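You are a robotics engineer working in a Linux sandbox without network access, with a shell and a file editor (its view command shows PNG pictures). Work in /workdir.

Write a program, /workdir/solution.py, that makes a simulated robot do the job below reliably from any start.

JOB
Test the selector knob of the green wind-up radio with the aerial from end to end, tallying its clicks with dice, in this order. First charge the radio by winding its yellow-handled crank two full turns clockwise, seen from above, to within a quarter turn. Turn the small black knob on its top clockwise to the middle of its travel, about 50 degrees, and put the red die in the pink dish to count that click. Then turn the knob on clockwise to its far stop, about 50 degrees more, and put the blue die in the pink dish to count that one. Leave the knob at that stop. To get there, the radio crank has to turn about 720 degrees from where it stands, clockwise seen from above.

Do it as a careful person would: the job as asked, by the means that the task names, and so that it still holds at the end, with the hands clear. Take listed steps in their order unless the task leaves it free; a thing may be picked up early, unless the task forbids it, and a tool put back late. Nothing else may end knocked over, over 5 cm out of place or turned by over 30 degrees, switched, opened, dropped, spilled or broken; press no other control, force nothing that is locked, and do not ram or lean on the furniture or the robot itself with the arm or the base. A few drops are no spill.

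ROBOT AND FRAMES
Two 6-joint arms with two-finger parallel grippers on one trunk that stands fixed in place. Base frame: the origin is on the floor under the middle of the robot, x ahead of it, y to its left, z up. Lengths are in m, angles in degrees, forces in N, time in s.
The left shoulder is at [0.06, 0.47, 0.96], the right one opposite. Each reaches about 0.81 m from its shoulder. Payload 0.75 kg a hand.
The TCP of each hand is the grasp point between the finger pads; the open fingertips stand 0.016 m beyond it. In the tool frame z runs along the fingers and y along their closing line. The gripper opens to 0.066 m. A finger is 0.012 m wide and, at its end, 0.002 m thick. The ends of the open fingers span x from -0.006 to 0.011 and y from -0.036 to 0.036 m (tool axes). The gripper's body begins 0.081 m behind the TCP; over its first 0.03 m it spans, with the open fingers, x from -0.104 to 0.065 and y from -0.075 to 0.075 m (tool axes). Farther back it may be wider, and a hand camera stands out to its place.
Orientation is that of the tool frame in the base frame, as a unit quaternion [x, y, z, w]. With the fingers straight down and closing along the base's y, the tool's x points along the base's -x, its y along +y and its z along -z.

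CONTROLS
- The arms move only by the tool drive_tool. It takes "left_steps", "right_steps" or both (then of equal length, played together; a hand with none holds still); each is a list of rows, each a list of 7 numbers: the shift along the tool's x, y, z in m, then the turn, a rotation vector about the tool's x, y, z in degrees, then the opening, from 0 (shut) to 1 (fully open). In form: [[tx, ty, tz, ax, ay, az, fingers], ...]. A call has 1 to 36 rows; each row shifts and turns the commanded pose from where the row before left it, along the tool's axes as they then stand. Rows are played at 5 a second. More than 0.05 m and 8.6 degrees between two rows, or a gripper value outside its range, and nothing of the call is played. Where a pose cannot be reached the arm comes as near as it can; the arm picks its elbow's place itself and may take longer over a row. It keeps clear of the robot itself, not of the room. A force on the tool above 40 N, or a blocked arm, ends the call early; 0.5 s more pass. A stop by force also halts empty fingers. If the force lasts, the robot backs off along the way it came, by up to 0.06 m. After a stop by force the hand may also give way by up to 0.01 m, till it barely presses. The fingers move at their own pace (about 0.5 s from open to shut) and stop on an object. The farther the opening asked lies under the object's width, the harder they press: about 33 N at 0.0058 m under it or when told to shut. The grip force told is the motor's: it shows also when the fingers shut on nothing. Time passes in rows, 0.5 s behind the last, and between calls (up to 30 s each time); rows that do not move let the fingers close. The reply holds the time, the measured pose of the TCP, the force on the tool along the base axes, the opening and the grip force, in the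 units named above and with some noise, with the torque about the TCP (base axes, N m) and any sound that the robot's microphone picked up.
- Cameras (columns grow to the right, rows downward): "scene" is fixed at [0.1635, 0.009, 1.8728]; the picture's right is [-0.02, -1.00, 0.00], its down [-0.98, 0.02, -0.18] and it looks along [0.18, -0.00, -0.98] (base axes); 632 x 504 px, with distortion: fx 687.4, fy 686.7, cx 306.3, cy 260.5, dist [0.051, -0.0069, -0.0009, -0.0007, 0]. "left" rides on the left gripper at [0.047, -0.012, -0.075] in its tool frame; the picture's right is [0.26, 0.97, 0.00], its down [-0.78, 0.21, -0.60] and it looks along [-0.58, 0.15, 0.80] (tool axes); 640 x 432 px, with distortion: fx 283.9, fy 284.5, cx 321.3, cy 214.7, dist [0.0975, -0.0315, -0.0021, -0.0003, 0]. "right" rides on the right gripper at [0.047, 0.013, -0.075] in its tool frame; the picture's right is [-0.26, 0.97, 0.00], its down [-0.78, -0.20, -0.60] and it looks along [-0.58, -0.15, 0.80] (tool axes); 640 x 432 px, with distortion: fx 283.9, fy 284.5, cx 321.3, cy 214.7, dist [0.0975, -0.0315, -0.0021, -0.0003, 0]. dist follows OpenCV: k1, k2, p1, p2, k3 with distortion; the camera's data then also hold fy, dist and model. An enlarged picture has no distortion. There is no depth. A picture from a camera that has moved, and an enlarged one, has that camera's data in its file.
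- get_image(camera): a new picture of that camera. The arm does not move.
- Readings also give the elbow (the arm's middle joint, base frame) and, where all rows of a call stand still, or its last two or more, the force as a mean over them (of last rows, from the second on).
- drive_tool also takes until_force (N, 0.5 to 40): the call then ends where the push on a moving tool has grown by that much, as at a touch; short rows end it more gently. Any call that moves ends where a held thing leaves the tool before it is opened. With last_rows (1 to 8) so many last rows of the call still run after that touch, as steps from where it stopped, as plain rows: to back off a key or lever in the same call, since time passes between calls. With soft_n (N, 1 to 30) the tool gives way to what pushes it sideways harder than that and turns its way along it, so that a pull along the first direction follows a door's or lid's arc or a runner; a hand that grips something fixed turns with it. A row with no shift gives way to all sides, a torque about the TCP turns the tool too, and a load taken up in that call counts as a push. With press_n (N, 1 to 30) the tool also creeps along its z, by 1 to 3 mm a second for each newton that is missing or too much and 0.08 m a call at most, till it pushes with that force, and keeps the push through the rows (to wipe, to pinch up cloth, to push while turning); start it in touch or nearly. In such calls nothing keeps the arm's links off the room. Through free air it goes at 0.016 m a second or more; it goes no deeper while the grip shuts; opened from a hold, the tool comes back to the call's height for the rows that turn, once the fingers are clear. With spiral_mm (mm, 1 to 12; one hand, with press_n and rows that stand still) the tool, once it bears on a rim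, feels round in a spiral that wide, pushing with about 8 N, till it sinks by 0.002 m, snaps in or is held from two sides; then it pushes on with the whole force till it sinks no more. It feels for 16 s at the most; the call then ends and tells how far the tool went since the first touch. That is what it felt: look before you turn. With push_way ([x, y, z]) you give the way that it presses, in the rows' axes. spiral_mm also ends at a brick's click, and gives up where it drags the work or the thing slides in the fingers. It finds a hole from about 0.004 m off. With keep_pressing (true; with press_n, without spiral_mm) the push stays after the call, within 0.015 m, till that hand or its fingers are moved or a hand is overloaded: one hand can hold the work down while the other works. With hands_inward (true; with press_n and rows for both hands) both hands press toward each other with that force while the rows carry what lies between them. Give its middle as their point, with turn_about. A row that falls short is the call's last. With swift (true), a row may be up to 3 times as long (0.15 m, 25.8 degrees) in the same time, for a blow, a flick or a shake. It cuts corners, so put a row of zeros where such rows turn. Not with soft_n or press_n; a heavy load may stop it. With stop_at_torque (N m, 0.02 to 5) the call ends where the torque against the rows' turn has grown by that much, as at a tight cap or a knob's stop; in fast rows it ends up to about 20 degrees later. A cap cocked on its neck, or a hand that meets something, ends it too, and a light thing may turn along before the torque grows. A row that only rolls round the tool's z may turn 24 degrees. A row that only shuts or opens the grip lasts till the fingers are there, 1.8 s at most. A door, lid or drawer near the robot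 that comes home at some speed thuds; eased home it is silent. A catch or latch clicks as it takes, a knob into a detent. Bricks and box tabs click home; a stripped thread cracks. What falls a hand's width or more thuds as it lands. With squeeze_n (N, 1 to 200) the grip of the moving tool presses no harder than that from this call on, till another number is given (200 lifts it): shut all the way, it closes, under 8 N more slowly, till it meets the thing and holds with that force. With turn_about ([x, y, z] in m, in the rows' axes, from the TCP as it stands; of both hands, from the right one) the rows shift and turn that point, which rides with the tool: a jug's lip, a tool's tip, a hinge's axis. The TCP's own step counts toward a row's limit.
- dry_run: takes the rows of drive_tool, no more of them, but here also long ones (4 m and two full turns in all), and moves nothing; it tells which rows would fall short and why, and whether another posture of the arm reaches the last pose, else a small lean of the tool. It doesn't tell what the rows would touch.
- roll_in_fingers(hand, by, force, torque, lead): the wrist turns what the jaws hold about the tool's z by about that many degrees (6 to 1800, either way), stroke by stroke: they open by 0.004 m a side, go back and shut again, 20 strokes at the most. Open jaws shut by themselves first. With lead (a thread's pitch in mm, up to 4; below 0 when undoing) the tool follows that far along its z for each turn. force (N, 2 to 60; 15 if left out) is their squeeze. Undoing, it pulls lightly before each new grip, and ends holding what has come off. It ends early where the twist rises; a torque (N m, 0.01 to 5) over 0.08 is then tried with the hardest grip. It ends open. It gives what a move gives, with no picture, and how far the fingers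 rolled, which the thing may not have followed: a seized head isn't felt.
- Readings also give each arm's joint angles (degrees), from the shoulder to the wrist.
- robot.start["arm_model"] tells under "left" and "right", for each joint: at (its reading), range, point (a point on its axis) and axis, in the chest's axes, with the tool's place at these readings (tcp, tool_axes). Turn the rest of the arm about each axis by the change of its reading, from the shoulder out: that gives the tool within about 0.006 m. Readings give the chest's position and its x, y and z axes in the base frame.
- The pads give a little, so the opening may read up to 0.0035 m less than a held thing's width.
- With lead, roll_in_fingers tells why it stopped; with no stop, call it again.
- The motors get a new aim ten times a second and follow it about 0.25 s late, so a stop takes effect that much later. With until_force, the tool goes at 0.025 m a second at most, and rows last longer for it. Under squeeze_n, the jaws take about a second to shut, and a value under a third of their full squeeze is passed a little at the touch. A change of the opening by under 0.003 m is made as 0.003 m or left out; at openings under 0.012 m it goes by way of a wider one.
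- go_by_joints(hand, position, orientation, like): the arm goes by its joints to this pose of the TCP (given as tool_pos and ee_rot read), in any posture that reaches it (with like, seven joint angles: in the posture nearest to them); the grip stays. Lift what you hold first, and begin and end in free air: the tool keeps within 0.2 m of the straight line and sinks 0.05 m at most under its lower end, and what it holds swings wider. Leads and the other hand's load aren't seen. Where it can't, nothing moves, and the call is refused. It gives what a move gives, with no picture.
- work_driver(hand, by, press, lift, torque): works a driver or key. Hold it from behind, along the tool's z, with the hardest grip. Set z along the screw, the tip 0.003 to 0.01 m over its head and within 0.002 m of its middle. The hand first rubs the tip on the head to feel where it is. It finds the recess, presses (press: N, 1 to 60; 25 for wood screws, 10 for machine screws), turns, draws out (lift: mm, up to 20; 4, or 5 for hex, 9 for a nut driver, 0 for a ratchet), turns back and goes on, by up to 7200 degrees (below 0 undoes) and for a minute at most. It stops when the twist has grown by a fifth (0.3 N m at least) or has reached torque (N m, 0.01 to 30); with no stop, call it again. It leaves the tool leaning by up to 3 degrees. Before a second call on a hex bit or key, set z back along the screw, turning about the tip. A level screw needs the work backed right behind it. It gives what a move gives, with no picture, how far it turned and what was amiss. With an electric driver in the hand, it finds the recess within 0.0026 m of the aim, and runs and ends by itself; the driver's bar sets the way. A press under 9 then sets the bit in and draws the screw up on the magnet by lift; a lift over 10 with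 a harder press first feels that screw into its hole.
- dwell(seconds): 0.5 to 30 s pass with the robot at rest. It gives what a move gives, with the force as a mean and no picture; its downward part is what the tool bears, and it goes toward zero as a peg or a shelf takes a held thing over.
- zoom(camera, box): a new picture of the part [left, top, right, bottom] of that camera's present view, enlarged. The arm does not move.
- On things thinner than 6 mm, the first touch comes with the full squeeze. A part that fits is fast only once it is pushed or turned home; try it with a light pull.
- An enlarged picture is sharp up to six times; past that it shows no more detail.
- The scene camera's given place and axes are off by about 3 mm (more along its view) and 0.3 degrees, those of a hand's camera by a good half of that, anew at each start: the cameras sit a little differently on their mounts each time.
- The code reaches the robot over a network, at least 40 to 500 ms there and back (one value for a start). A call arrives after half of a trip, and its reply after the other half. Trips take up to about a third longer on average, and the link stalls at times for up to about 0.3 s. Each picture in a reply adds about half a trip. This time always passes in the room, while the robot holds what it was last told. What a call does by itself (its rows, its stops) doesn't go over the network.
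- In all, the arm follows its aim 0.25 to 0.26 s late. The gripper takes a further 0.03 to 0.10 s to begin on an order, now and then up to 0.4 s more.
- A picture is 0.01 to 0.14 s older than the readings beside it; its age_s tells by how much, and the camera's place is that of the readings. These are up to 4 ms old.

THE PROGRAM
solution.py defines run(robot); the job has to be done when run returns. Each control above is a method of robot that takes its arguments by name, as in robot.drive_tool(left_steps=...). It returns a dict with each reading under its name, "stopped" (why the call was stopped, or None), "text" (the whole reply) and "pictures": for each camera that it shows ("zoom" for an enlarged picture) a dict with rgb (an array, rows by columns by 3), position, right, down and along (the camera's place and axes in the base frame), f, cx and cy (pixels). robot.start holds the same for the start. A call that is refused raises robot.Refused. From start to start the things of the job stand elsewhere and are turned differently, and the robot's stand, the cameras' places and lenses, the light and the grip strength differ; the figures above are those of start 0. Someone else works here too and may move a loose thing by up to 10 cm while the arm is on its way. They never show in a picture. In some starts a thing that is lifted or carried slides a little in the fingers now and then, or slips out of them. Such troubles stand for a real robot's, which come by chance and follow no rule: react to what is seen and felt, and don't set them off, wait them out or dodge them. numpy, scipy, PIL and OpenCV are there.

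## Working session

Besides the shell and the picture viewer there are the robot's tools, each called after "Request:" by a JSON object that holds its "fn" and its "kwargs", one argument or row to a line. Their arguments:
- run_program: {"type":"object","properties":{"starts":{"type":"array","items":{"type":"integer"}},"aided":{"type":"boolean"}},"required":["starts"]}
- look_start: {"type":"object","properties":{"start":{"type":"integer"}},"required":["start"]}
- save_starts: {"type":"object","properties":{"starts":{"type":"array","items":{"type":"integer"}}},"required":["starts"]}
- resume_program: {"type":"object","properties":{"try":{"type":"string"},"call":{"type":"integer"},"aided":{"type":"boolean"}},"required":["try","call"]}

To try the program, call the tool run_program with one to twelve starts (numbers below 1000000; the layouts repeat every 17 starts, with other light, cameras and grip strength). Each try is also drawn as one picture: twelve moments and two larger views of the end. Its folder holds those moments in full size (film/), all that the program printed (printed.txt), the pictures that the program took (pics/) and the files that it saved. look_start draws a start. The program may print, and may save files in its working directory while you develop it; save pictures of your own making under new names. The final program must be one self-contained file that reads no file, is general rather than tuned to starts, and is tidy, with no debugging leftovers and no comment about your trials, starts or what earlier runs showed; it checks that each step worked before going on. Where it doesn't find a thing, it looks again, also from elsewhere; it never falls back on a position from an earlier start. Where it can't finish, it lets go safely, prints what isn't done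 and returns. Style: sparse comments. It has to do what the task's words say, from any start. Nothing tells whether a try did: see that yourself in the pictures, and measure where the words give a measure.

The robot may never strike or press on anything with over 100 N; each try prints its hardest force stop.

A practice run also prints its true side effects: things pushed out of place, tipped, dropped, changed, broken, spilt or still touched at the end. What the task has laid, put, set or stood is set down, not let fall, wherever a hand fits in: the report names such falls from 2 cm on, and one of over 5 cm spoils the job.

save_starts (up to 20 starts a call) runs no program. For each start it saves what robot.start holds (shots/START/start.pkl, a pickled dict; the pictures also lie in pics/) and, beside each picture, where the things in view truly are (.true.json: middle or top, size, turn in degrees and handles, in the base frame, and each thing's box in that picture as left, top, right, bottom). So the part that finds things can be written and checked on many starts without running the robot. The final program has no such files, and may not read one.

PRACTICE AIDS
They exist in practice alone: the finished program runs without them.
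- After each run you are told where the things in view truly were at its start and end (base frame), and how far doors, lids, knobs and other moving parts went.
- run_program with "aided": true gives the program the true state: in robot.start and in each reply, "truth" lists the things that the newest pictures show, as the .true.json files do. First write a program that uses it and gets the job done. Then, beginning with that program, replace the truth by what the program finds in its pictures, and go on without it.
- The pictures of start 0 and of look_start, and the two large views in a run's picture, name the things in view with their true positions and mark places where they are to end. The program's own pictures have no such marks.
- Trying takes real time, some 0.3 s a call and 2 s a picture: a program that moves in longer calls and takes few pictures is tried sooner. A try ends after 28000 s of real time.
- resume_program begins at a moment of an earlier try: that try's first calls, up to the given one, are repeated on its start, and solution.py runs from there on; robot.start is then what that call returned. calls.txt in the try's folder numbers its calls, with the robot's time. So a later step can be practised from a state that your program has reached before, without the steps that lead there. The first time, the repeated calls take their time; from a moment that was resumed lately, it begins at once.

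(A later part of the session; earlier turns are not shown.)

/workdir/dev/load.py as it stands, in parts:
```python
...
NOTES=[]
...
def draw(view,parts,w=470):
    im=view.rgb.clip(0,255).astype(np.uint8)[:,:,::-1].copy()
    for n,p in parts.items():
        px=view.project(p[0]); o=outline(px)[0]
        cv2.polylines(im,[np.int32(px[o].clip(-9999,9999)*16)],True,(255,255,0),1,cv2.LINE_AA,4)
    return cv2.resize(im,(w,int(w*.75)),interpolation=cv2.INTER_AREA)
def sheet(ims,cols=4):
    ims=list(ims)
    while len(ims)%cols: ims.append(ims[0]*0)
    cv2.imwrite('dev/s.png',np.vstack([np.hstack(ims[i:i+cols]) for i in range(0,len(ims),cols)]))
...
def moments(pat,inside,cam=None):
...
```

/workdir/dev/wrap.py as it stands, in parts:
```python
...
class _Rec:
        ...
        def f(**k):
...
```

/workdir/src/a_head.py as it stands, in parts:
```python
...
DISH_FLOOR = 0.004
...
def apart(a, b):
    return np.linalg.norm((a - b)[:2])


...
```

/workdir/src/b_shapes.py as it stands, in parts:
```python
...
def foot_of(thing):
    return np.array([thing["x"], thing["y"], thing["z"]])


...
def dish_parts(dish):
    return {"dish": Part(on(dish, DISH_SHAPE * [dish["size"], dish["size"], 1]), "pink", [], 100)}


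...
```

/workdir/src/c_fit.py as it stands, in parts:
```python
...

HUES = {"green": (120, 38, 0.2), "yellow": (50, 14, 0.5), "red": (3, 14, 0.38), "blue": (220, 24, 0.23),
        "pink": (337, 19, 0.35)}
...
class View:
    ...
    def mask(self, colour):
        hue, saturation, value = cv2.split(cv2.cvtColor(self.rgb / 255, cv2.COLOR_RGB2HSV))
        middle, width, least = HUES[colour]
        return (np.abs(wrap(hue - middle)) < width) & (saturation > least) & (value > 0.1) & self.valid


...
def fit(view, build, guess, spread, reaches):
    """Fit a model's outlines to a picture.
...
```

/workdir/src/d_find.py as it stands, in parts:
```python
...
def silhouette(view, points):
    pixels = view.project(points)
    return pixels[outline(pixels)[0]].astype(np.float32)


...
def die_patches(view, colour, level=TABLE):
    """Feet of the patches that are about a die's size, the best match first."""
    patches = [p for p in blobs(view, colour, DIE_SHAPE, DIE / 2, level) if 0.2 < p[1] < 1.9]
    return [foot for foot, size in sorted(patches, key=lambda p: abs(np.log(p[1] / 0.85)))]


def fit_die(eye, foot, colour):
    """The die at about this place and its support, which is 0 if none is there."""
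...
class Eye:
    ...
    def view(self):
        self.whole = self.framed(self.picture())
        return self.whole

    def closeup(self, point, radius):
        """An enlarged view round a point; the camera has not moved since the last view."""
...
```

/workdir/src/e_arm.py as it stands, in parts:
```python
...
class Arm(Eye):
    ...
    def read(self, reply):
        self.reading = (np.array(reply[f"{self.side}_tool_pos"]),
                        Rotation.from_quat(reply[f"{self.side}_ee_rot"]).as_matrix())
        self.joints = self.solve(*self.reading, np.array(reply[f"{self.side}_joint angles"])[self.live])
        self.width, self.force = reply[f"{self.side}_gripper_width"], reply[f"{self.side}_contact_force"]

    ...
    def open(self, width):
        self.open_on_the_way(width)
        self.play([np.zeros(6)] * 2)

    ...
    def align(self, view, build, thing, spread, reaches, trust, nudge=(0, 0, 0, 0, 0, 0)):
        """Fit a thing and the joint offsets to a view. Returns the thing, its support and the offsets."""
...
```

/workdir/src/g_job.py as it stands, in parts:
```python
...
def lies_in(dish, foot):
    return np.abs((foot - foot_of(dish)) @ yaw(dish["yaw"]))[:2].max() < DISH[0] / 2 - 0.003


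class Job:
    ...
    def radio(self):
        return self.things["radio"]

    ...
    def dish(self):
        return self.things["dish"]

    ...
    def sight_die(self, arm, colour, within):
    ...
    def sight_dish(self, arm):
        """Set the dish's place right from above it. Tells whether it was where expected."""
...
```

View /workdir/dev/s.png

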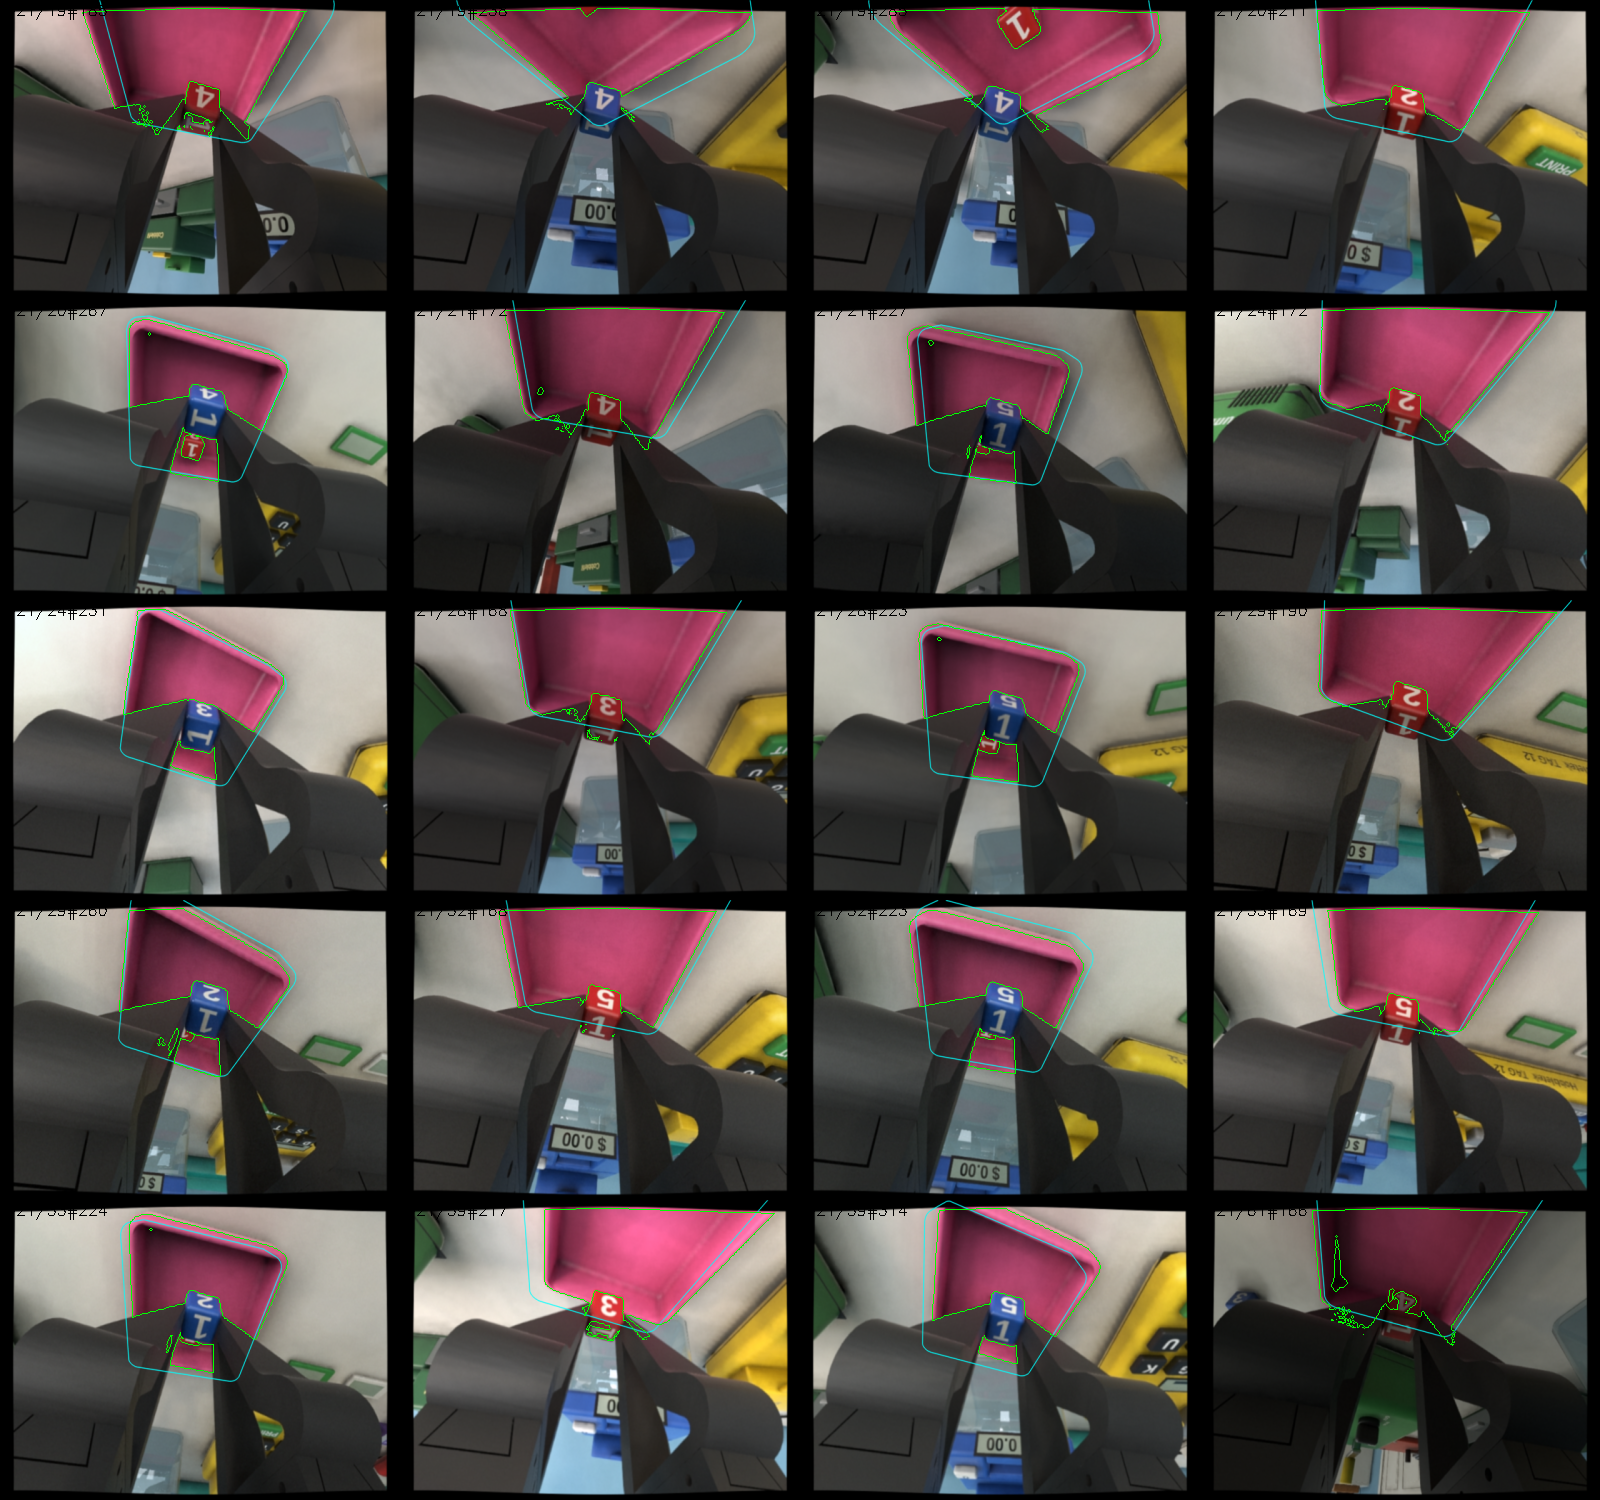

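```bash
cd /workdir && export OMP_NUM_THREADS=1 OPENBLAS_NUM_THREADS=1 && cat > dev/t1.py <<'E'
exec(open('dev/load.py').read())
def region(view, points, factor):
    hull = silhouette(view, points)
    corners = np.rint(hull.mean(0) + (hull - hull.mean(0)) * factor).astype(np.int32)
    return cv2.fillConvexPoly(np.zeros(view.valid.shape, np.uint8), corners, 1) > 0
def overlap(view, dish):
    points=dish_parts(dish)['dish'].points
    pink=view.mask('pink')&region(view,points,1.6); inside=region(view,points,1.0)
    table=(view.rgb.min(2)>70)&(view.rgb.min(2)>0.6*view.rgb.max(2))&view.valid
    return (pink&inside).sum()/max((pink|inside&table).sum(),0.2*(inside&view.valid).sum(),1)
for fn in ('deliver','check_dish'):
  for name,job,eye,stack,truth in moments('021',fn):
    if 'find_dish' in stack or 'fit_die' in stack: continue
    v=eye.view()
    sp=dict(x=0.008, y=0.008, z=0.003, yaw=4); R=(0.02, 0.014, 0.008, 0.004, 0.002)
    d0,s=fit(v,dish_parts,job.dish,sp,R)
    out='(%.0f %.0f %.0f|%.2f %.2f)'%(*((foot_of(d0)-foot_of(job.dish))*1000),s['dish'],overlap(v,d0))
    far=[]
    for dx,dy in ((.04,0),(-.04,0),(0,.04),(0,-.04),(.07,.07),(-.07,.05)):
        g=dict(job.dish,x=job.dish['x']+dx,y=job.dish['y']+dy)
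        d,s=fit(v,dish_parts,g,sp,R)
        far.append('%3.0f|%.2f %.2f'%(apart(foot_of(d),foot_of(d0))*1000,s['dish'],overlap(v,d)))
    print(name,out,' FAR ','  '.join(far))
E
time python3 dev/t1.py
```

```text
021/19#185 (-9 -8 -1|0.90 0.97)  FAR   50|0.01 0.41   26|0.53 0.91   48|0.00 0.41   19|0.66 0.91   97|0.40 0.11   84|0.00 0.08
021/19#238 (-11 -6 -2|0.40 0.96)  FAR   51|0.00 0.55    8|0.13 0.95   35|0.17 0.58    1|0.37 0.96   98|0.29 0.23   81|0.00 0.03
021/19#242 (-11 -5 -2|0.37 0.97)  FAR   46|0.03 0.57    7|0.17 0.96   38|0.23 0.55    1|0.40 0.97   97|0.29 0.22   81|0.00 0.01
021/19#246 (-11 -6 -2|0.40 0.96)  FAR   40|0.03 0.60    8|0.13 0.96   32|0.20 0.60    0|0.40 0.96   98|0.40 0.22   81|0.00 0.02
021/19#285 (4 6 -2|0.83 0.96)  FAR    6|0.73 0.92   28|0.17 0.66    0|0.83 0.96   69|0.03 0.22   97|0.31 0.28   86|0.00 0.02
021/20#211 (-0 0 1|0.77 0.97)  FAR   22|0.62 0.92   17|0.60 0.97   55|0.03 0.41   40|0.00 0.41  106|0.14 0.13   70|0.10 0.28
021/20#267 (1 0 0|0.97 0.94)  FAR   30|0.16 0.36   41|0.57 0.59   36|0.35 0.49   39|0.41 0.39   94|0.09 0.25   87|0.07 0.18
021/21#172 (-4 -6 -1|0.90 0.98)  FAR   44|0.00 0.45   25|0.77 0.84   46|0.00 0.45   29|0.91 0.92   93|0.07 0.15   87|0.00 0.00
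021/21#227 (-6 -6 -1|0.97 0.95)  FAR   49|0.23 0.40    0|1.00 0.95   46|0.03 0.31    5|0.40 0.86   98|0.15 0.07   98|0.27 0.09
021/24#172 (-2 -0 -2|0.97 0.98)  FAR   33|0.79 0.79    1|0.93 0.98   40|0.00 0.48   20|0.33 0.66   99|0.18 0.15   85|0.00 0.03
021/24#231 (-3 -1 -2|0.89 0.94)  FAR   43|0.00 0.26   31|0.67 0.63   37|0.37 0.50   17|0.45 0.68   96|0.21 0.10   96|0.27 0.07
021/28#168 (-1 -3 -2|0.87 0.98)  FAR   34|0.60 0.90   37|0.50 0.70   43|0.00 0.42   57|0.07 0.33   95|0.02 0.23   86|0.00 0.00
021/28#223 (-2 -3 -2|0.93 0.94)  FAR   46|0.03 0.23   37|0.58 0.60   54|0.22 0.37   15|0.38 0.68  108|0.02 0.04   93|0.00 0.15
021/29#190 (2 -2 -1|0.90 0.98)  FAR   22|0.67 0.89   41|0.47 0.68   45|0.20 0.47   38|0.03 0.45   87|0.02 0.24   89|0.00 0.06
021/29#260 (2 -2 -1|0.98 0.94)  FAR   14|0.28 0.70   37|0.57 0.63   43|0.40 0.46   37|0.17 0.45   99|0.03 0.16   87|0.00 0.18
021/32#168 (0 -5 2|0.80 0.98)  FAR   27|0.76 0.93   36|0.20 0.75   52|0.23 0.37   36|0.03 0.47  102|0.00 0.20   89|0.00 0.08
021/32#223 (4 -4 1|0.98 0.94)  FAR    0|0.97 0.94   44|0.53 0.67   52|0.30 0.36   51|0.29 0.38   99|0.00 0.14   96|0.17 0.14
021/33#169 (-4 5 -3|0.97 0.98)  FAR   44|0.72 0.78   11|0.80 0.93   32|0.09 0.50   46|0.03 0.37   98|0.03 0.24   80|0.00 0.13
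021/33#224 (-4 3 -3|0.86 0.95)  FAR   23|0.27 0.51   37|0.74 0.69   30|0.33 0.52   41|0.35 0.41  113|0.20 0.09   79|0.00 0.23
021/59#217 (-5 11 -4|0.97 0.96)  FAR   44|0.62 0.77    2|0.94 0.95    1|0.90 0.96   58|0.07 0.27   95|0.00 0.22   76|0.00 0.04
021/59#314 (-6 8 -4|0.90 0.95)  FAR   27|0.28 0.52   27|0.68 0.76   39|0.34 0.48   62|0.04 0.21   98|0.13 0.14   76|0.00 0.39
021/61#166 (-3 -3 -1|0.87 0.97)  FAR   43|0.00 0.45   36|0.03 0.45   43|0.73 0.63   18|0.78 0.97  104|0.00 0.10   85|0.00 0.04
021/61#222 (-5 -2 -1|1.00 0.98)  FAR   37|0.35 0.53   17|0.38 0.70   42|0.60 0.84   26|0.20 0.52  104|0.00 0.11   83|0.00 0.29
021/19#193 (-3 -3 -3|0.97 0.98)  FAR   41|0.29 0.48    0|0.98 0.98   46|0.00 0.39   53|0.17 0.45   98|0.19 0.10   99|0.41 0.13
021/19#293 (-2 -4 -1|0.98 0.97)  FAR   40|0.30 0.46    0|1.00 0.97   56|0.12 0.33    0|0.97 0.97   99|0.15 0.10   98|0.49 0.13
021/20#219 (-15 -1 -5|0.89 0.97)  FAR   53|0.14 0.42    0|0.84 0.97   45|0.26 0.43   54|0.12 0.43  110|0.14 0.08   65|0.10 0.32
021/20#275 (-0 -1 -0|0.89 0.95)  FAR   46|0.28 0.50   26|0.47 0.60   45|0.33 0.38   60|0.17 0.42  114|0.10 0.09   72|0.11 0.24
021/21#180 (-2 -2 -1|0.98 0.98)  FAR   42|0.28 0.47   44|0.33 0.40   42|0.10 0.40   37|0.27 0.54  102|0.09 0.07  100|0.37 0.14
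021/21#235 (-0 -1 -0|0.93 0.97)  FAR   42|0.29 0.45   43|0.34 0.37   39|0.38 0.50   49|0.29 0.50  102|0.06 0.07  100|0.37 0.13
021/24#180 (-1 -2 -0|0.92 0.96)  FAR   17|0.22 0.71    0|0.97 0.96   17|0.48 0.69   43|0.33 0.45   97|0.23 0.05   96|0.50 0.15
021/24#239 (0 -1 -0|0.92 0.94)  FAR   42|0.10 0.41   31|0.56 0.55   17|0.45 0.68   38|0.32 0.45   97|0.23 0.05   96|0.53 0.16
021/28#176 (0 -3 1|0.92 0.96)  FAR    0|0.92 0.96   30|0.49 0.55   58|0.19 0.31   42|0.31 0.47  100|0.09 0.04   99|0.44 0.12
021/28#231 (1 -2 1|0.94 0.95)  FAR   51|0.30 0.47   30|0.52 0.54   59|0.27 0.31   42|0.32 0.44   99|0.13 0.04   96|0.47 0.15
021/29#198 (2 -2 3|0.92 0.97)  FAR   26|0.33 0.60   28|0.45 0.57   40|0.26 0.43   56|0.25 0.43  114|0.13 0.03   99|0.38 0.11
021/29#212 (5 -4 2|0.90 0.97)  FAR   28|0.30 0.60   28|0.41 0.56   39|0.24 0.44   55|0.23 0.43  107|0.05 0.07  105|0.23 0.09
021/29#268 (2 -2 3|0.90 0.96)  FAR   48|0.27 0.49   28|0.46 0.55   39|0.29 0.43   57|0.22 0.40  113|0.12 0.03  103|0.39 0.10
021/29#277 (5 -4 2|0.94 0.96)  FAR   48|0.25 0.49   29|0.42 0.54   44|0.27 0.38   62|0.20 0.41  113|0.14 0.03  104|0.39 0.09
021/32#176 (5 0 1|0.92 0.96)  FAR   18|0.43 0.70   27|0.41 0.57   24|0.38 0.60   50|0.30 0.46   89|0.21 0.14  110|0.17 0.07
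021/32#231 (1 -1 1|0.97 0.95)  FAR   46|0.26 0.49   26|0.45 0.58   23|0.45 0.59   57|0.24 0.43   86|0.22 0.15   91|0.08 0.17
021/33#177 (-0 -4 -2|0.94 0.95)  FAR   34|0.28 0.53   28|0.40 0.58   62|0.14 0.28   50|0.25 0.44   85|0.13 0.18   78|0.02 0.21
021/33#232 (0 -1 -3|0.96 0.95)  FAR   43|0.31 0.50   27|0.46 0.57   23|0.35 0.59   66|0.21 0.38   84|0.12 0.18   93|0.09 0.16
021/59#225 (-3 -4 -2|0.71 0.97)  FAR   22|0.45 0.63   33|0.59 0.55   54|0.22 0.35   41|0.34 0.47  102|0.22 0.05  106|0.34 0.09
021/59#322 (-1 -2 -3|0.75 0.95)  FAR   45|0.28 0.51    0|0.70 0.95   56|0.26 0.35   40|0.36 0.44   99|0.26 0.05  106|0.27 0.09
021/61#174 (-5 4 -7|0.89 0.97)  FAR   44|0.23 0.47    0|0.84 0.97   26|0.37 0.66   39|0.25 0.57   99|0.01 0.11   80|0.00 0.26
021/61#230 (-3 3 -6|0.92 0.96)  FAR   45|0.27 0.44   30|0.40 0.58   36|0.33 0.54   42|0.21 0.55   90|0.03 0.14   88|0.08 0.25
real	0m14.972s
user	0m14.246s
sys	0m0.699s
```

```bash
cd /workdir && export OMP_NUM_THREADS=1 OPENBLAS_NUM_THREADS=1 && cat > dev/t3.py <<'E'
exec(open('dev/load.py').read())
ims=[]
for name,job,eye,stack,truth in moments('021','check_dish'):
    if 'find_dish' in stack or 'fit_die' in stack: continue
    v=eye.view(); job.sight_dish(eye)
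    out=name
    for red in ((3,14,.38),(5,12,.38),(6,11,.38),(7,10,.38)):
        HUES['red']=red
        ps=[f for f in die_patches(v,'red',job.dish['z']+DISH_FLOOR) if lies_in(job.dish,f)]
        r=[(fit_die(eye,f,'red')[1],f) for f in ps]
        out+=' | '+' '.join('%.2f(%.0f %.0f)'%(s,*((f-foot_of(job.dish))*1000)[:2]) for s,f in r).ljust(26)
    print(out, (job.put['red']*1000).round()[:2])
    z=eye.closeup(foot_of(job.dish),.06)
    im=draw(z,{},330)
    HUES['red']=(5,12,.38)
    m=cv2.resize(z.mask('red').astype(np.uint8),im.shape[1::-1],interpolation=cv2.INTER_NEAREST)
    cs=cv2.findContours(m,cv2.RETR_LIST,cv2.CHAIN_APPROX_SIMPLE)[0]; cv2.drawContours(im,cs,-1,(0,255,0),1)
    cv2.putText(im,name,(5,15),0,.5,(0,0,0),1); ims.append(im)
sheet(ims[:20],5)
E
python3 dev/t3.py
```

```text
021/19#193 | 0.87(0 -2)                 | 0.73(1 -3)                 | 0.78(2 -4)                 | 0.85(3 -5)                 [0. 0.]
021/19#293 | 1.00(0 -2)                 | 0.98(1 -3)                 | 0.98(2 -3)                 | 0.98(3 -4)                 [0. 0.]
021/20#219 | 1.00(28 4)                 | 1.00(28 4)                 | 0.98(28 4)                 | 1.00(28 3)                 [20.  2.]
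021/20#275 | 1.00(28 4)                 | 1.00(28 3)                 | 0.98(28 3)                 | 1.00(28 3)                 [20.  2.]
021/21#180 | 0.97(11 -17)               | 0.93(12 -17)               | 0.93(12 -17)               | 0.90(13 -18)               [ 11. -17.]
021/21#235 | 0.90(11 -17)               | 0.88(12 -17)               | 0.90(13 -17)               | 0.88(13 -17)               [ 11. -17.]
021/24#180 | 1.00(15 -14)               | 1.00(15 -14)               | 1.00(15 -14)               | 1.00(15 -14)               [ 17. -11.]
021/24#239 | 1.00(15 -14)               | 1.00(15 -14)               | 1.00(15 -14)               | 1.00(15 -14)               [ 17. -11.]
021/28#176 | 0.97(19 -8)                | 0.97(19 -8)                | 0.97(19 -8)                | 0.97(19 -8)                [19. -7.]
021/28#231 | 0.97(19 -8)                | 0.97(19 -8)                | 0.97(20 -8)                | 0.97(20 -8)                [19. -7.]
021/29#198 | 0.00(43 24)                | 0.98(20 -3)                | 0.98(20 -4)                | 0.98(20 -4)                [20. -3.]
021/29#212 |                            | 0.68(20 -3)                | 0.68(20 -4)                | 0.67(20 -4)                [20. -3.]
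021/29#268 |                            | 0.87(20 -4)                | 0.87(20 -4)                | 0.83(20 -4)                [20. -3.]
021/29#277 |                            | 0.87(20 -4)                | 0.88(20 -4)                | 0.93(20 -4)                [20. -3.]
021/32#176 | 0.95(14 0)                 | 0.95(14 0)                 | 0.95(14 -0)                | 0.93(15 -0)                [20.  1.]
021/32#231 | 0.93(15 0) 0.00(-48 30)    | 0.95(15 -0)                | 0.95(15 -1)                | 0.92(16 -1)                [20.  1.]
021/33#177 | 1.00(21 -3)                | 1.00(21 -3)                | 1.00(22 -3)                | 0.98(22 -4)                [20.  0.]
021/33#232 | 1.00(21 -3)                | 1.00(21 -3)                | 0.97(21 -3)                | 0.98(22 -4)                [20.  0.]
021/59#225 | 0.97(14 -5)                | 0.97(14 -5)                | 0.98(14 -6)                | 0.95(14 -6)                [19. -7.]
021/59#322 | 0.97(14 -6)                | 0.98(14 -6)                | 0.97(14 -6)                | 0.97(14 -6)                [19. -7.]
021/61#174 | 0.93(-0 -22)               | 0.93(0 -23)                | 0.92(1 -24)                | 0.95(1 -24)                [  2. -20.]
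021/61#230 | 0.95(-0 -22)               | 0.93(0 -23)                | 0.95(1 -24)                | 0.95(2 -25)                [  2. -20.]
```

View /workdir/dev/s.png

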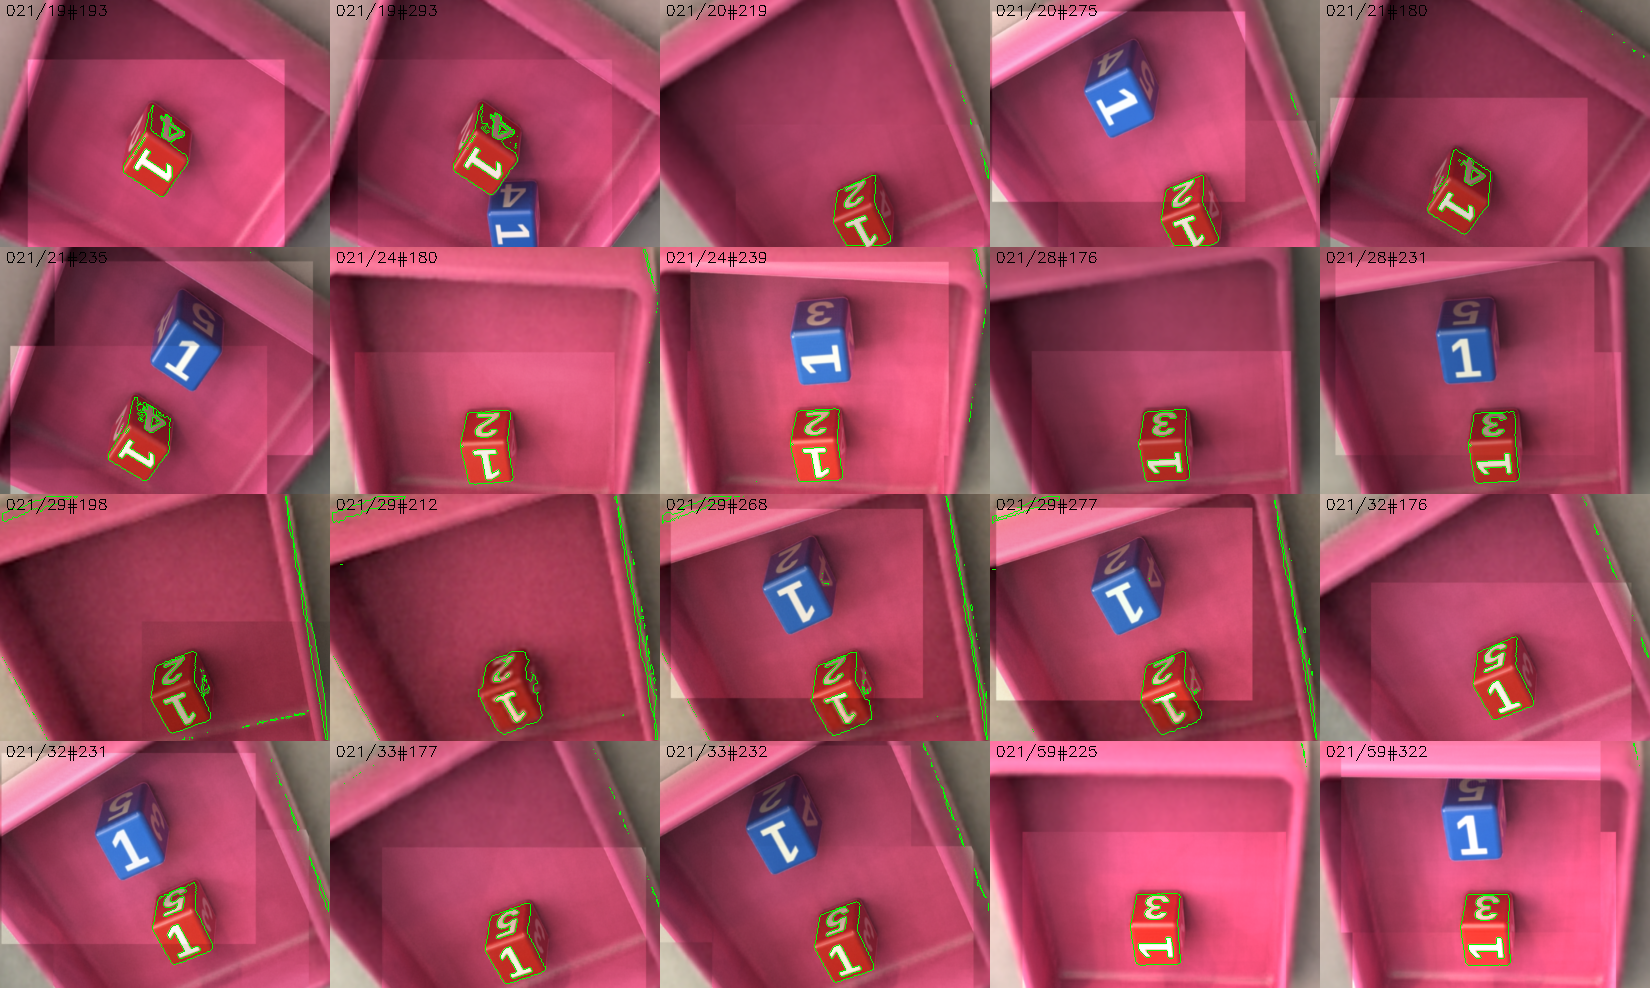

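```bash
cd /workdir && export OMP_NUM_THREADS=1 OPENBLAS_NUM_THREADS=1 && cat dev/ta.py dev/tfind.py | head -60; cat > dev/t4.py <<'E'
exec(open('dev/load.py').read())
V=((3,14,.38),(5,12,.38),(6,11,.38))
def tr(T,n): return [t for t in T if t['name']==n]
for name,job,eye,stack,truth in moments('021','sight_die'):
    if 'fit_die' in stack or stack['sight_die']['colour']!='red': continue
    out=name
    for red in V:
        HUES['red']=red; NOTES.clear(); th=dict(job.things)
        try: job.sight_die(eye,'red',.025); out+=' | %d %.2f'%(len(NOTES),NOTES[-1][3])
        except Failure: out+=' | FAIL'
        job.things=th
    print(out)
E
python3 dev/t4.py
```

```text
exec(open('dev/load.py').read())
I=lambda v:' '.join(f'{x:3.0f}' for x in v)
for name,eye,T,T0 in cases(sys.argv[1],tuple(sys.argv[2].split(',')),int(sys.argv[3])):
    g=lambda n:[t for t in T0 if t['name']==n]; out=name.ljust(11); NOTES.clear()
    if 'r' in sys.argv[4]:
        r=find_radio(eye)
        out+=' radio '+('NONE'.ljust(22) if r is None else f"{I((on(r,PIVOT)-g('radio crank')[0]['pivot'])*1000)} {r['yaw']:3.0f} {r['crank']:3.0f} {r['knob']:2.0f}")
        out+=' '.join('['+I([v*100 for v in n[1].values()])+']' for n in NOTES)
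    if 'd' in sys.argv[4]:
      for nm,ts in [('dish',g('sweet dish')),('red',g('number die')[:1]),('blue',g('number die')[-1:])]:
        th=FINDERS[nm](eye); t=ts[0]
        out+=f' |{nm} '+('NONE'.ljust(15) if th is None else f"{I(((foot_of(th)-[*t['centre'][:2],.75])*1000))} {wrap(th['yaw']-t['yaw'],90):3.0f}")
    print(out)
exec(open('dev/load.py').read())
from multiprocessing import Pool
which=sys.argv[1].split(',') if len(sys.argv)>1 else ['radio','dish','red','blue']
starts=[int(a) for a in sys.argv[2:]] or sorted((int(d.split('/')[1]) for d in glob.glob('shots/*')),key=lambda s:(s%17,s))
def one(st):
    cv2.setNumThreads(1)
    d=pickle.load(open(f'shots/{st}/start.pkl','rb')); T=json.load(open(f'shots/{st}/pics/000_scene.true.json'))['things']
    F=Fake(d['pictures']['scene']); eye=Eye(F,'scene'); eye.view(); t0=time.time()
    g=lambda n:[t for t in T if t['name']==n]
    out=f'{st%17:2d} {st:4d}'
    I=lambda v:' '.join(f'{x:3.0f}' for x in v)
    if 'radio' in which:
        r=find_radio(eye)
        out+=' radio '+('NONE'.ljust(22) if r is None else f"{I((on(r,PIVOT)-g('radio crank')[0]['pivot'])*1000)} {r['yaw']:3.0f} {r['crank']:3.0f} {r['knob']:2.0f}")
    for nm,ts in [('dish',g('sweet dish')),('red',g('number die')[:1]),('blue',g('number die')[-1:])]:
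        if nm not in which: continue
        th=FINDERS[nm](eye)
        if not ts: out+=f' {nm} hidden {th is not None}'; continue
        t=ts[0]
        out+=f' |{nm} '+('NONE'.ljust(11) if th is None else f"{I(((foot_of(th)-[*t['centre'][:2],.75])*1000)[:2])} {wrap(th['yaw']-t['yaw'],90):3.0f}")
    return out+f' {F.n} {time.time()-t0:.1f}'
with Pool(2) as p:
    for o in p.imap(one,starts): print(o)Traceback (most recent call last):
  File "/workdir/dev/t4.py", line 5, in <module>
    if 'fit_die' in stack or stack['sight_die']['colour']!='red': continue
                             ~~~~~~~~~~~~~~~~~~^^^^^^^^^^
TypeError: string indices must be integers, not 'str'
```

```bash
cd /workdir && export OMP_NUM_THREADS=1 OPENBLAS_NUM_THREADS=1 && cat dev/grab.py; cat > dev/t4.py <<'E'
exec(open('dev/load.py').read())
V=((3,14,.38),(5,12,.38),(6,11,.38))
for name,job,eye,stack,truth in moments('021','sight_die'):
    if 'fit_die' in stack or 'red' in job.counted: continue
    out=name
    for red in V:
        HUES['red']=red; NOTES.clear(); th=dict(job.things)
        try: job.sight_die(eye,'red',.025); out+=' | %d %.2f'%(len(NOTES),NOTES[-1][3])
        except Failure: out+=' | FAIL'
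        job.things=th
    print(out)
E
python3 dev/t4.py; python3 dev/tfind.py red > /tmp/r0.txt; python3 dev/ta.py 020 scene,left,right 9 d > /tmp/a0.txt; sed -i 's/"red": (3, 14, 0.38)/"red": (5, 12, 0.38)/' src/c_fit.py; python3 dev/tfind.py red > /tmp/r1.txt;  python3 dev/ta.py 020 scene,left,right 9 d > /tmp/a1.txt; grep -c NONE /tmp/r0.txt /tmp/r1.txt; diff <(cut -c1-24 /tmp/r0.txt) <(cut -c1-24 /tmp/r1.txt) | grep -c '^>' ; grep NONE /tmp/r0.txt /tmp/r1.txt; grep -c 'red NONE' /tmp/a0.txt /tmp/a1.txt; wc -l /tmp/a0.txt
```

```text
"""Pickle the job state at each named note, for offline tests."""
exec(open('dev/replay.py').read())
import glob,copy,os
from multiprocessing import Pool
def one(run):
    L=pickle.load(open(run+'/log.pkl','rb')); g={}; exec(open(run+'/solution.py').read(),g); jobs=[]; out=[]
    J=g['Job']; init=J.__init__
    def ini(s,r): jobs.append(s); init(s,r)
    J.__init__=ini
    class R:
        start=L[0][2]; n=0
        def __getattr__(s,n):
            def f(**k):
                s.n+=1; assert L[s.n][0]==n
                if n=='get_image':
                    fr=sys._getframe(); names=[]
                    while fr: names.append((fr.f_code.co_name,fr.f_locals.get('part') or fr.f_locals.get('colour'))); fr=fr.f_back
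                    j=s.n
                    while j+1<len(L) and L[j+1][0]=='zoom': j+=1
                    out.append(dict(run=run[5:],n=s.n,cam=k['camera'],stack=names,state=copy.deepcopy(state(jobs[0])),L=[L[0]]+L[s.n:j+1]))
                return L[s.n][2]
            return f
    R.Refused=Refused
    g['_run'](R()); pickle.dump(out,open(run+'/grab.pkl','wb'))
with Pool(2) as p: p.map(one,[d for d in glob.glob(f'runs/{sys.argv[1]}_*') if not os.path.exists(d+'/grab.pkl')])
021/19#175 | 1 1.00 | 1 1.00 | 1 1.00
021/19#178 | 1 0.98 | 1 1.00 | 1 1.00
021/20#201 | 1 0.98 | 1 1.00 | 1 1.00
021/20#204 | 1 0.93 | 1 0.93 | 1 0.93
021/21#162 | 1 0.98 | 1 0.98 | 1 0.98
021/21#165 | 1 0.98 | 1 0.98 | 1 0.95
021/24#159 | 1 1.00 | 1 1.00 | 1 1.00
021/24#162 | 1 0.97 | 1 0.98 | 1 0.97
021/28#158 | 1 1.00 | 1 0.98 | 1 1.00
021/28#161 | 1 0.93 | 1 0.93 | 1 0.93
021/29#180 | 1 0.97 | 1 0.97 | 1 0.97
021/29#183 | 1 0.98 | 1 0.98 | 1 0.98
021/32#158 | 1 1.00 | 1 0.98 | 1 1.00
021/32#161 | 1 0.98 | 1 0.98 | 1 0.98
021/33#159 | 1 1.00 | 1 1.00 | 1 1.00
021/33#162 | 1 0.98 | 1 0.97 | 1 0.98
021/59#205 | 1 1.00 | 1 1.00 | 1 1.00
021/59#208 | 1 0.95 | 1 0.92 | 1 0.88
021/61#156 | 1 1.00 | 1 1.00 | 1 1.00
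021/61#159 | 1 0.98 | 1 0.98 | 1 0.98
/tmp/r0.txt:16
/tmp/r1.txt:16
2
/tmp/r0.txt: 0   68 |red NONE        2 0.1
/tmp/r0.txt: 1   35 |red NONE        2 0.1
/tmp/r0.txt: 3   20 |red NONE        1 0.1
/tmp/r0.txt: 3   37 |red NONE        3 0.2
/tmp/r0.txt: 3   54 |red NONE        2 0.1
/tmp/r0.txt: 3   71 |red NONE        2 0.1
/tmp/r0.txt: 7   41 |red NONE        1 0.1
/tmp/r0.txt: 7   75 |red NONE        3 0.2
/tmp/r0.txt: 8   59 |red NONE        3 0.2
/tmp/r0.txt:10   10 |red NONE        2 0.1
/tmp/r0.txt:10   61 |red NONE        2 0.1
/tmp/r0.txt:11   28 |red NONE        2 0.1
/tmp/r0.txt:11   62 |red NONE        2 0.1
/tmp/r0.txt:12   63 |red NONE        1 0.1
/tmp/r0.txt:16   16 |red NONE        1 0.1
/tmp/r0.txt:16   33 |red NONE        1 0.1
/tmp/r1.txt: 0   68 |red NONE        2 0.1
/tmp/r1.txt: 1   35 |red NONE        2 0.1
/tmp/r1.txt: 3   20 |red NONE        1 0.1
/tmp/r1.txt: 3   37 |red NONE        3 0.2
/tmp/r1.txt: 3   54 |red NONE        2 0.1
/tmp/r1.txt: 3   71 |red NONE        2 0.1
/tmp/r1.txt: 7   41 |red NONE        1 0.1
/tmp/r1.txt: 7   75 |red NONE        3 0.2
/tmp/r1.txt: 8   59 |red NONE        4 0.3
/tmp/r1.txt:10   10 |red NONE        2 0.1
/tmp/r1.txt:10   61 |red NONE        2 0.3
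/tmp/r1.txt:11   28 |red NONE        2 0.1
/tmp/r1.txt:11   62 |red NONE        2 0.3
/tmp/r1.txt:12   63 |red NONE        1 0.2
/tmp/r1.txt:16   16 |red NONE        1 0.1
/tmp/r1.txt:16   33 |red NONE        1 0.1
/tmp/a0.txt:27
/tmp/a1.txt:27
60 /tmp/a0.txt
```

```bash
cd /workdir && export OMP_NUM_THREADS=1 OPENBLAS_NUM_THREADS=1 && cat > dev/t5.py <<'E'
exec(open('dev/load.py').read())
rng=np.random.default_rng(0); rows=[]; bad=[]
for name,job,arm,stack,truth in moments('021','sight_radio'):
    part=stack['sight_radio']; view=arm.view()
    spread = dict(x=0.003, y=0.003, z=0.001, yaw=2, **(dict(crank=10) if part == "handle" else dict(knob=2)))
    R=(0.012, 0.007, 0.004, 0.002)
    r0,s0,o0=arm.align(view,radio_parts,job.radio,spread,R,4)
    rows.append((part,s0[part],s0['body'],s0['disc']))
    if s0[part]<.7 or s0['body']<.45: print(name,part,{k:round(v,2) for k,v in s0.items()})
    if s0[part]<.55:
        for dx,dy in ((.008,0),(-.008,0),(0,.008),(0,-.008)):
            r,s,o=arm.align(view,radio_parts,dict(job.radio,x=job.radio['x']+dx,y=job.radio['y']+dy),spread,R,4)
            print('    ',dx,dy,((foot_of(r)-foot_of(job.radio))*1000).round(),{k:round(v,2) for k,v in s.items()})
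    # moved radio
    if rng.random()<.5:
        a=rng.uniform(0,360); d=rng.uniform(.02,.06); g=dict(job.radio,x=job.radio['x']+d*np.cos(a),y=job.radio['y']+d*np.sin(a))
        r,s,o=arm.align(view,radio_parts,g,spread,R,4)
        bad.append((part,apart(foot_of(r),foot_of(r0)),s[part],s['body']))
for p in ('handle','blade'):
    a=np.array([r[1:] for r in rows if r[0]==p]); print(p,len(a),np.percentile(a,[0,2,10,50],axis=0).T)
    b=np.array([r[1:] for r in bad if r[0]==p]); print(' moved',len(b),b[b[:,1]>.5].round(3).tolist())
E
time python3 dev/t5.py
```

```text
021/19#152 blade {'body': np.float64(0.27), 'handle': np.float64(0.0), 'disc': np.float64(1.0), 'blade': np.float64(1.0), 'pointer': np.float64(1.0)}
021/19#155 blade {'body': np.float64(0.13), 'handle': np.float64(0.0), 'disc': np.float64(1.0), 'blade': np.float64(1.0), 'pointer': np.float64(1.0)}
021/19#206 blade {'body': np.float64(0.1), 'handle': np.float64(0.0), 'disc': np.float64(1.0), 'blade': np.float64(0.83), 'pointer': np.float64(0.93)}
021/19#209 blade {'body': np.float64(0.03), 'handle': np.float64(0.0), 'disc': np.float64(1.0), 'blade': np.float64(0.86), 'pointer': np.float64(0.86)}
021/20#15 blade {'body': np.float64(0.22), 'handle': np.float64(0.22), 'disc': np.float64(0.67), 'blade': np.float64(0.48), 'pointer': np.float64(0.5)}
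     0.008 0 [4. 3. 1.] {'body': np.float64(0.88), 'handle': np.float64(0.42), 'disc': np.float64(0.73), 'blade': np.float64(0.95), 'pointer': np.float64(0.5)}
     -0.008 0 [-7. -0.  0.] {'body': np.float64(0.83), 'handle': np.float64(0.42), 'disc': np.float64(0.73), 'blade': np.float64(1.0), 'pointer': np.float64(0.5)}
     0 0.008 [1. 6. 0.] {'body': np.float64(0.88), 'handle': np.float64(0.33), 'disc': np.float64(0.53), 'blade': np.float64(0.95), 'pointer': np.float64(0.0)}
     0 -0.008 [-1. -6.  1.] {'body': np.float64(0.2), 'handle': np.float64(0.57), 'disc': np.float64(0.33), 'blade': np.float64(0.29), 'pointer': np.float64(0.43)}
021/20#43 blade {'body': np.float64(0.27), 'handle': np.float64(0.37), 'disc': np.float64(0.73), 'blade': np.float64(0.9), 'pointer': np.float64(0.29)}
021/20#179 blade {'body': np.float64(0.33), 'handle': np.float64(0.0), 'disc': np.float64(0.96), 'blade': np.float64(1.0), 'pointer': np.float64(0.86)}
021/20#182 blade {'body': np.float64(0.17), 'handle': np.float64(0.0), 'disc': np.float64(0.92), 'blade': np.float64(1.0), 'pointer': np.float64(0.86)}
021/20#235 blade {'body': np.float64(0.4), 'handle': np.float64(0.0), 'disc': np.float64(0.96), 'blade': np.float64(0.82), 'pointer': np.float64(0.86)}
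021/21#138 blade {'body': np.float64(0.07), 'handle': np.float64(0.0), 'disc': np.float64(0.92), 'blade': np.float64(1.0), 'pointer': np.float64(0.71)}
021/21#192 blade {'body': np.float64(0.17), 'handle': np.float64(0.0), 'disc': np.float64(1.0), 'blade': np.float64(0.78), 'pointer': np.float64(0.93)}
021/21#195 blade {'body': np.float64(0.07), 'handle': np.float64(0.0), 'disc': np.float64(0.93), 'blade': np.float64(0.86), 'pointer': np.float64(0.93)}
021/24#140 blade {'body': np.float64(0.13), 'handle': np.float64(0.0), 'disc': np.float64(0.92), 'blade': np.float64(1.0), 'pointer': np.float64(0.71)}
021/24#192 blade {'body': np.float64(0.13), 'handle': np.float64(0.0), 'disc': np.float64(1.0), 'blade': np.float64(0.83), 'pointer': np.float64(0.86)}
021/24#195 blade {'body': np.float64(0.07), 'handle': np.float64(0.0), 'disc': np.float64(1.0), 'blade': np.float64(0.82), 'pointer': np.float64(0.79)}
021/28#134 blade {'body': np.float64(0.4), 'handle': np.float64(0.0), 'disc': np.float64(1.0), 'blade': np.float64(0.93), 'pointer': np.float64(0.86)}
021/28#137 blade {'body': np.float64(0.1), 'handle': np.float64(0.0), 'disc': np.float64(0.92), 'blade': np.float64(1.0), 'pointer': np.float64(0.71)}
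021/28#189 blade {'body': np.float64(0.1), 'handle': np.float64(0.0), 'disc': np.float64(1.0), 'blade': np.float64(0.83), 'pointer': np.float64(0.86)}
021/28#192 blade {'body': np.float64(0.07), 'handle': np.float64(0.0), 'disc': np.float64(1.0), 'blade': np.float64(0.82), 'pointer': np.float64(0.79)}
021/29#157 blade {'body': np.float64(0.43), 'handle': np.float64(0.0), 'disc': np.float64(0.96), 'blade': np.float64(1.0), 'pointer': np.float64(0.79)}
021/29#160 blade {'body': np.float64(0.1), 'handle': np.float64(0.0), 'disc': np.float64(0.95), 'blade': np.float64(0.93), 'pointer': np.float64(0.71)}
021/29#228 blade {'body': np.float64(0.13), 'handle': np.float64(0.0), 'disc': np.float64(1.0), 'blade': np.float64(0.83), 'pointer': np.float64(0.93)}
021/29#231 blade {'body': np.float64(0.03), 'handle': np.float64(0.0), 'disc': np.float64(1.0), 'blade': np.float64(0.86), 'pointer': np.float64(0.79)}
021/32#135 blade {'body': np.float64(0.33), 'handle': np.float64(0.0), 'disc': np.float64(0.96), 'blade': np.float64(0.87), 'pointer': np.float64(0.86)}
021/32#138 blade {'body': np.float64(0.03), 'handle': np.float64(0.0), 'disc': np.float64(1.0), 'blade': np.float64(1.0), 'pointer': np.float64(0.79)}
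021/32#189 blade {'body': np.float64(0.13), 'handle': np.float64(0.0), 'disc': np.float64(1.0), 'blade': np.float64(0.78), 'pointer': np.float64(0.93)}
021/32#192 blade {'body': np.float64(0.07), 'handle': np.float64(0.0), 'disc': np.float64(0.93), 'blade': np.float64(0.86), 'pointer': np.float64(0.79)}
021/33#135 blade {'body': np.float64(0.4), 'handle': np.float64(0.0), 'disc': np.float64(0.92), 'blade': np.float64(0.79), 'pointer': np.float64(0.79)}
021/33#138 blade {'body': np.float64(0.13), 'handle': np.float64(0.0), 'disc': np.float64(0.96), 'blade': np.float64(1.0), 'pointer': np.float64(0.71)}
021/33#189 blade {'body': np.float64(0.2), 'handle': np.float64(0.0), 'disc': np.float64(1.0), 'blade': np.float64(0.83), 'pointer': np.float64(0.86)}
021/33#192 blade {'body': np.float64(0.03), 'handle': np.float64(0.0), 'disc': np.float64(1.0), 'blade': np.float64(0.86), 'pointer': np.float64(0.79)}
021/59#153 blade {'body': np.float64(0.4), 'handle': np.float64(0.0), 'disc': np.float64(0.96), 'blade': np.float64(1.0), 'pointer': np.float64(0.93)}
021/59#156 blade {'body': np.float64(0.03), 'handle': np.float64(0.0), 'disc': np.float64(1.0), 'blade': np.float64(0.93), 'pointer': np.float64(0.64)}
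021/59#256 blade {'body': np.float64(0.17), 'handle': np.float64(0.0), 'disc': np.float64(1.0), 'blade': np.float64(0.87), 'pointer': np.float64(0.93)}
021/59#259 blade {'body': np.float64(0.07), 'handle': np.float64(0.0), 'disc': np.float64(1.0), 'blade': np.float64(0.83), 'pointer': np.float64(1.0)}
021/61#136 blade {'body': np.float64(0.13), 'handle': np.float64(0.0), 'disc': np.float64(0.96), 'blade': np.float64(1.0), 'pointer': np.float64(0.71)}
021/61#186 blade {'body': np.float64(0.13), 'handle': np.float64(0.0), 'disc': np.float64(1.0), 'blade': np.float64(0.78), 'pointer': np.float64(0.93)}
021/61#189 blade {'body': np.float64(0.07), 'handle': np.float64(0.0), 'disc': np.float64(0.92), 'blade': np.float64(0.86), 'pointer': np.float64(0.86)}
handle 168 [[0.8    0.85   0.9    0.95  ]
 [0.5333 0.5447 0.7    0.831 ]
 [0.     0.     0.     0.9215]]
 moved 79 [[0.021, 0.8, 0.636], [0.021, 0.7, 0.535], [0.016, 0.8, 0.8]]
blade 63 [[0.4762 0.7478 0.8036 0.875 ]
 [0.0333 0.0333 0.0667 0.3333]
 [0.6    0.6717 0.7467 0.9375]]
 moved 26 [[0.009, 0.714, 0.467]]
real	0m17.254s
user	0m15.781s
sys	0m0.959s
```

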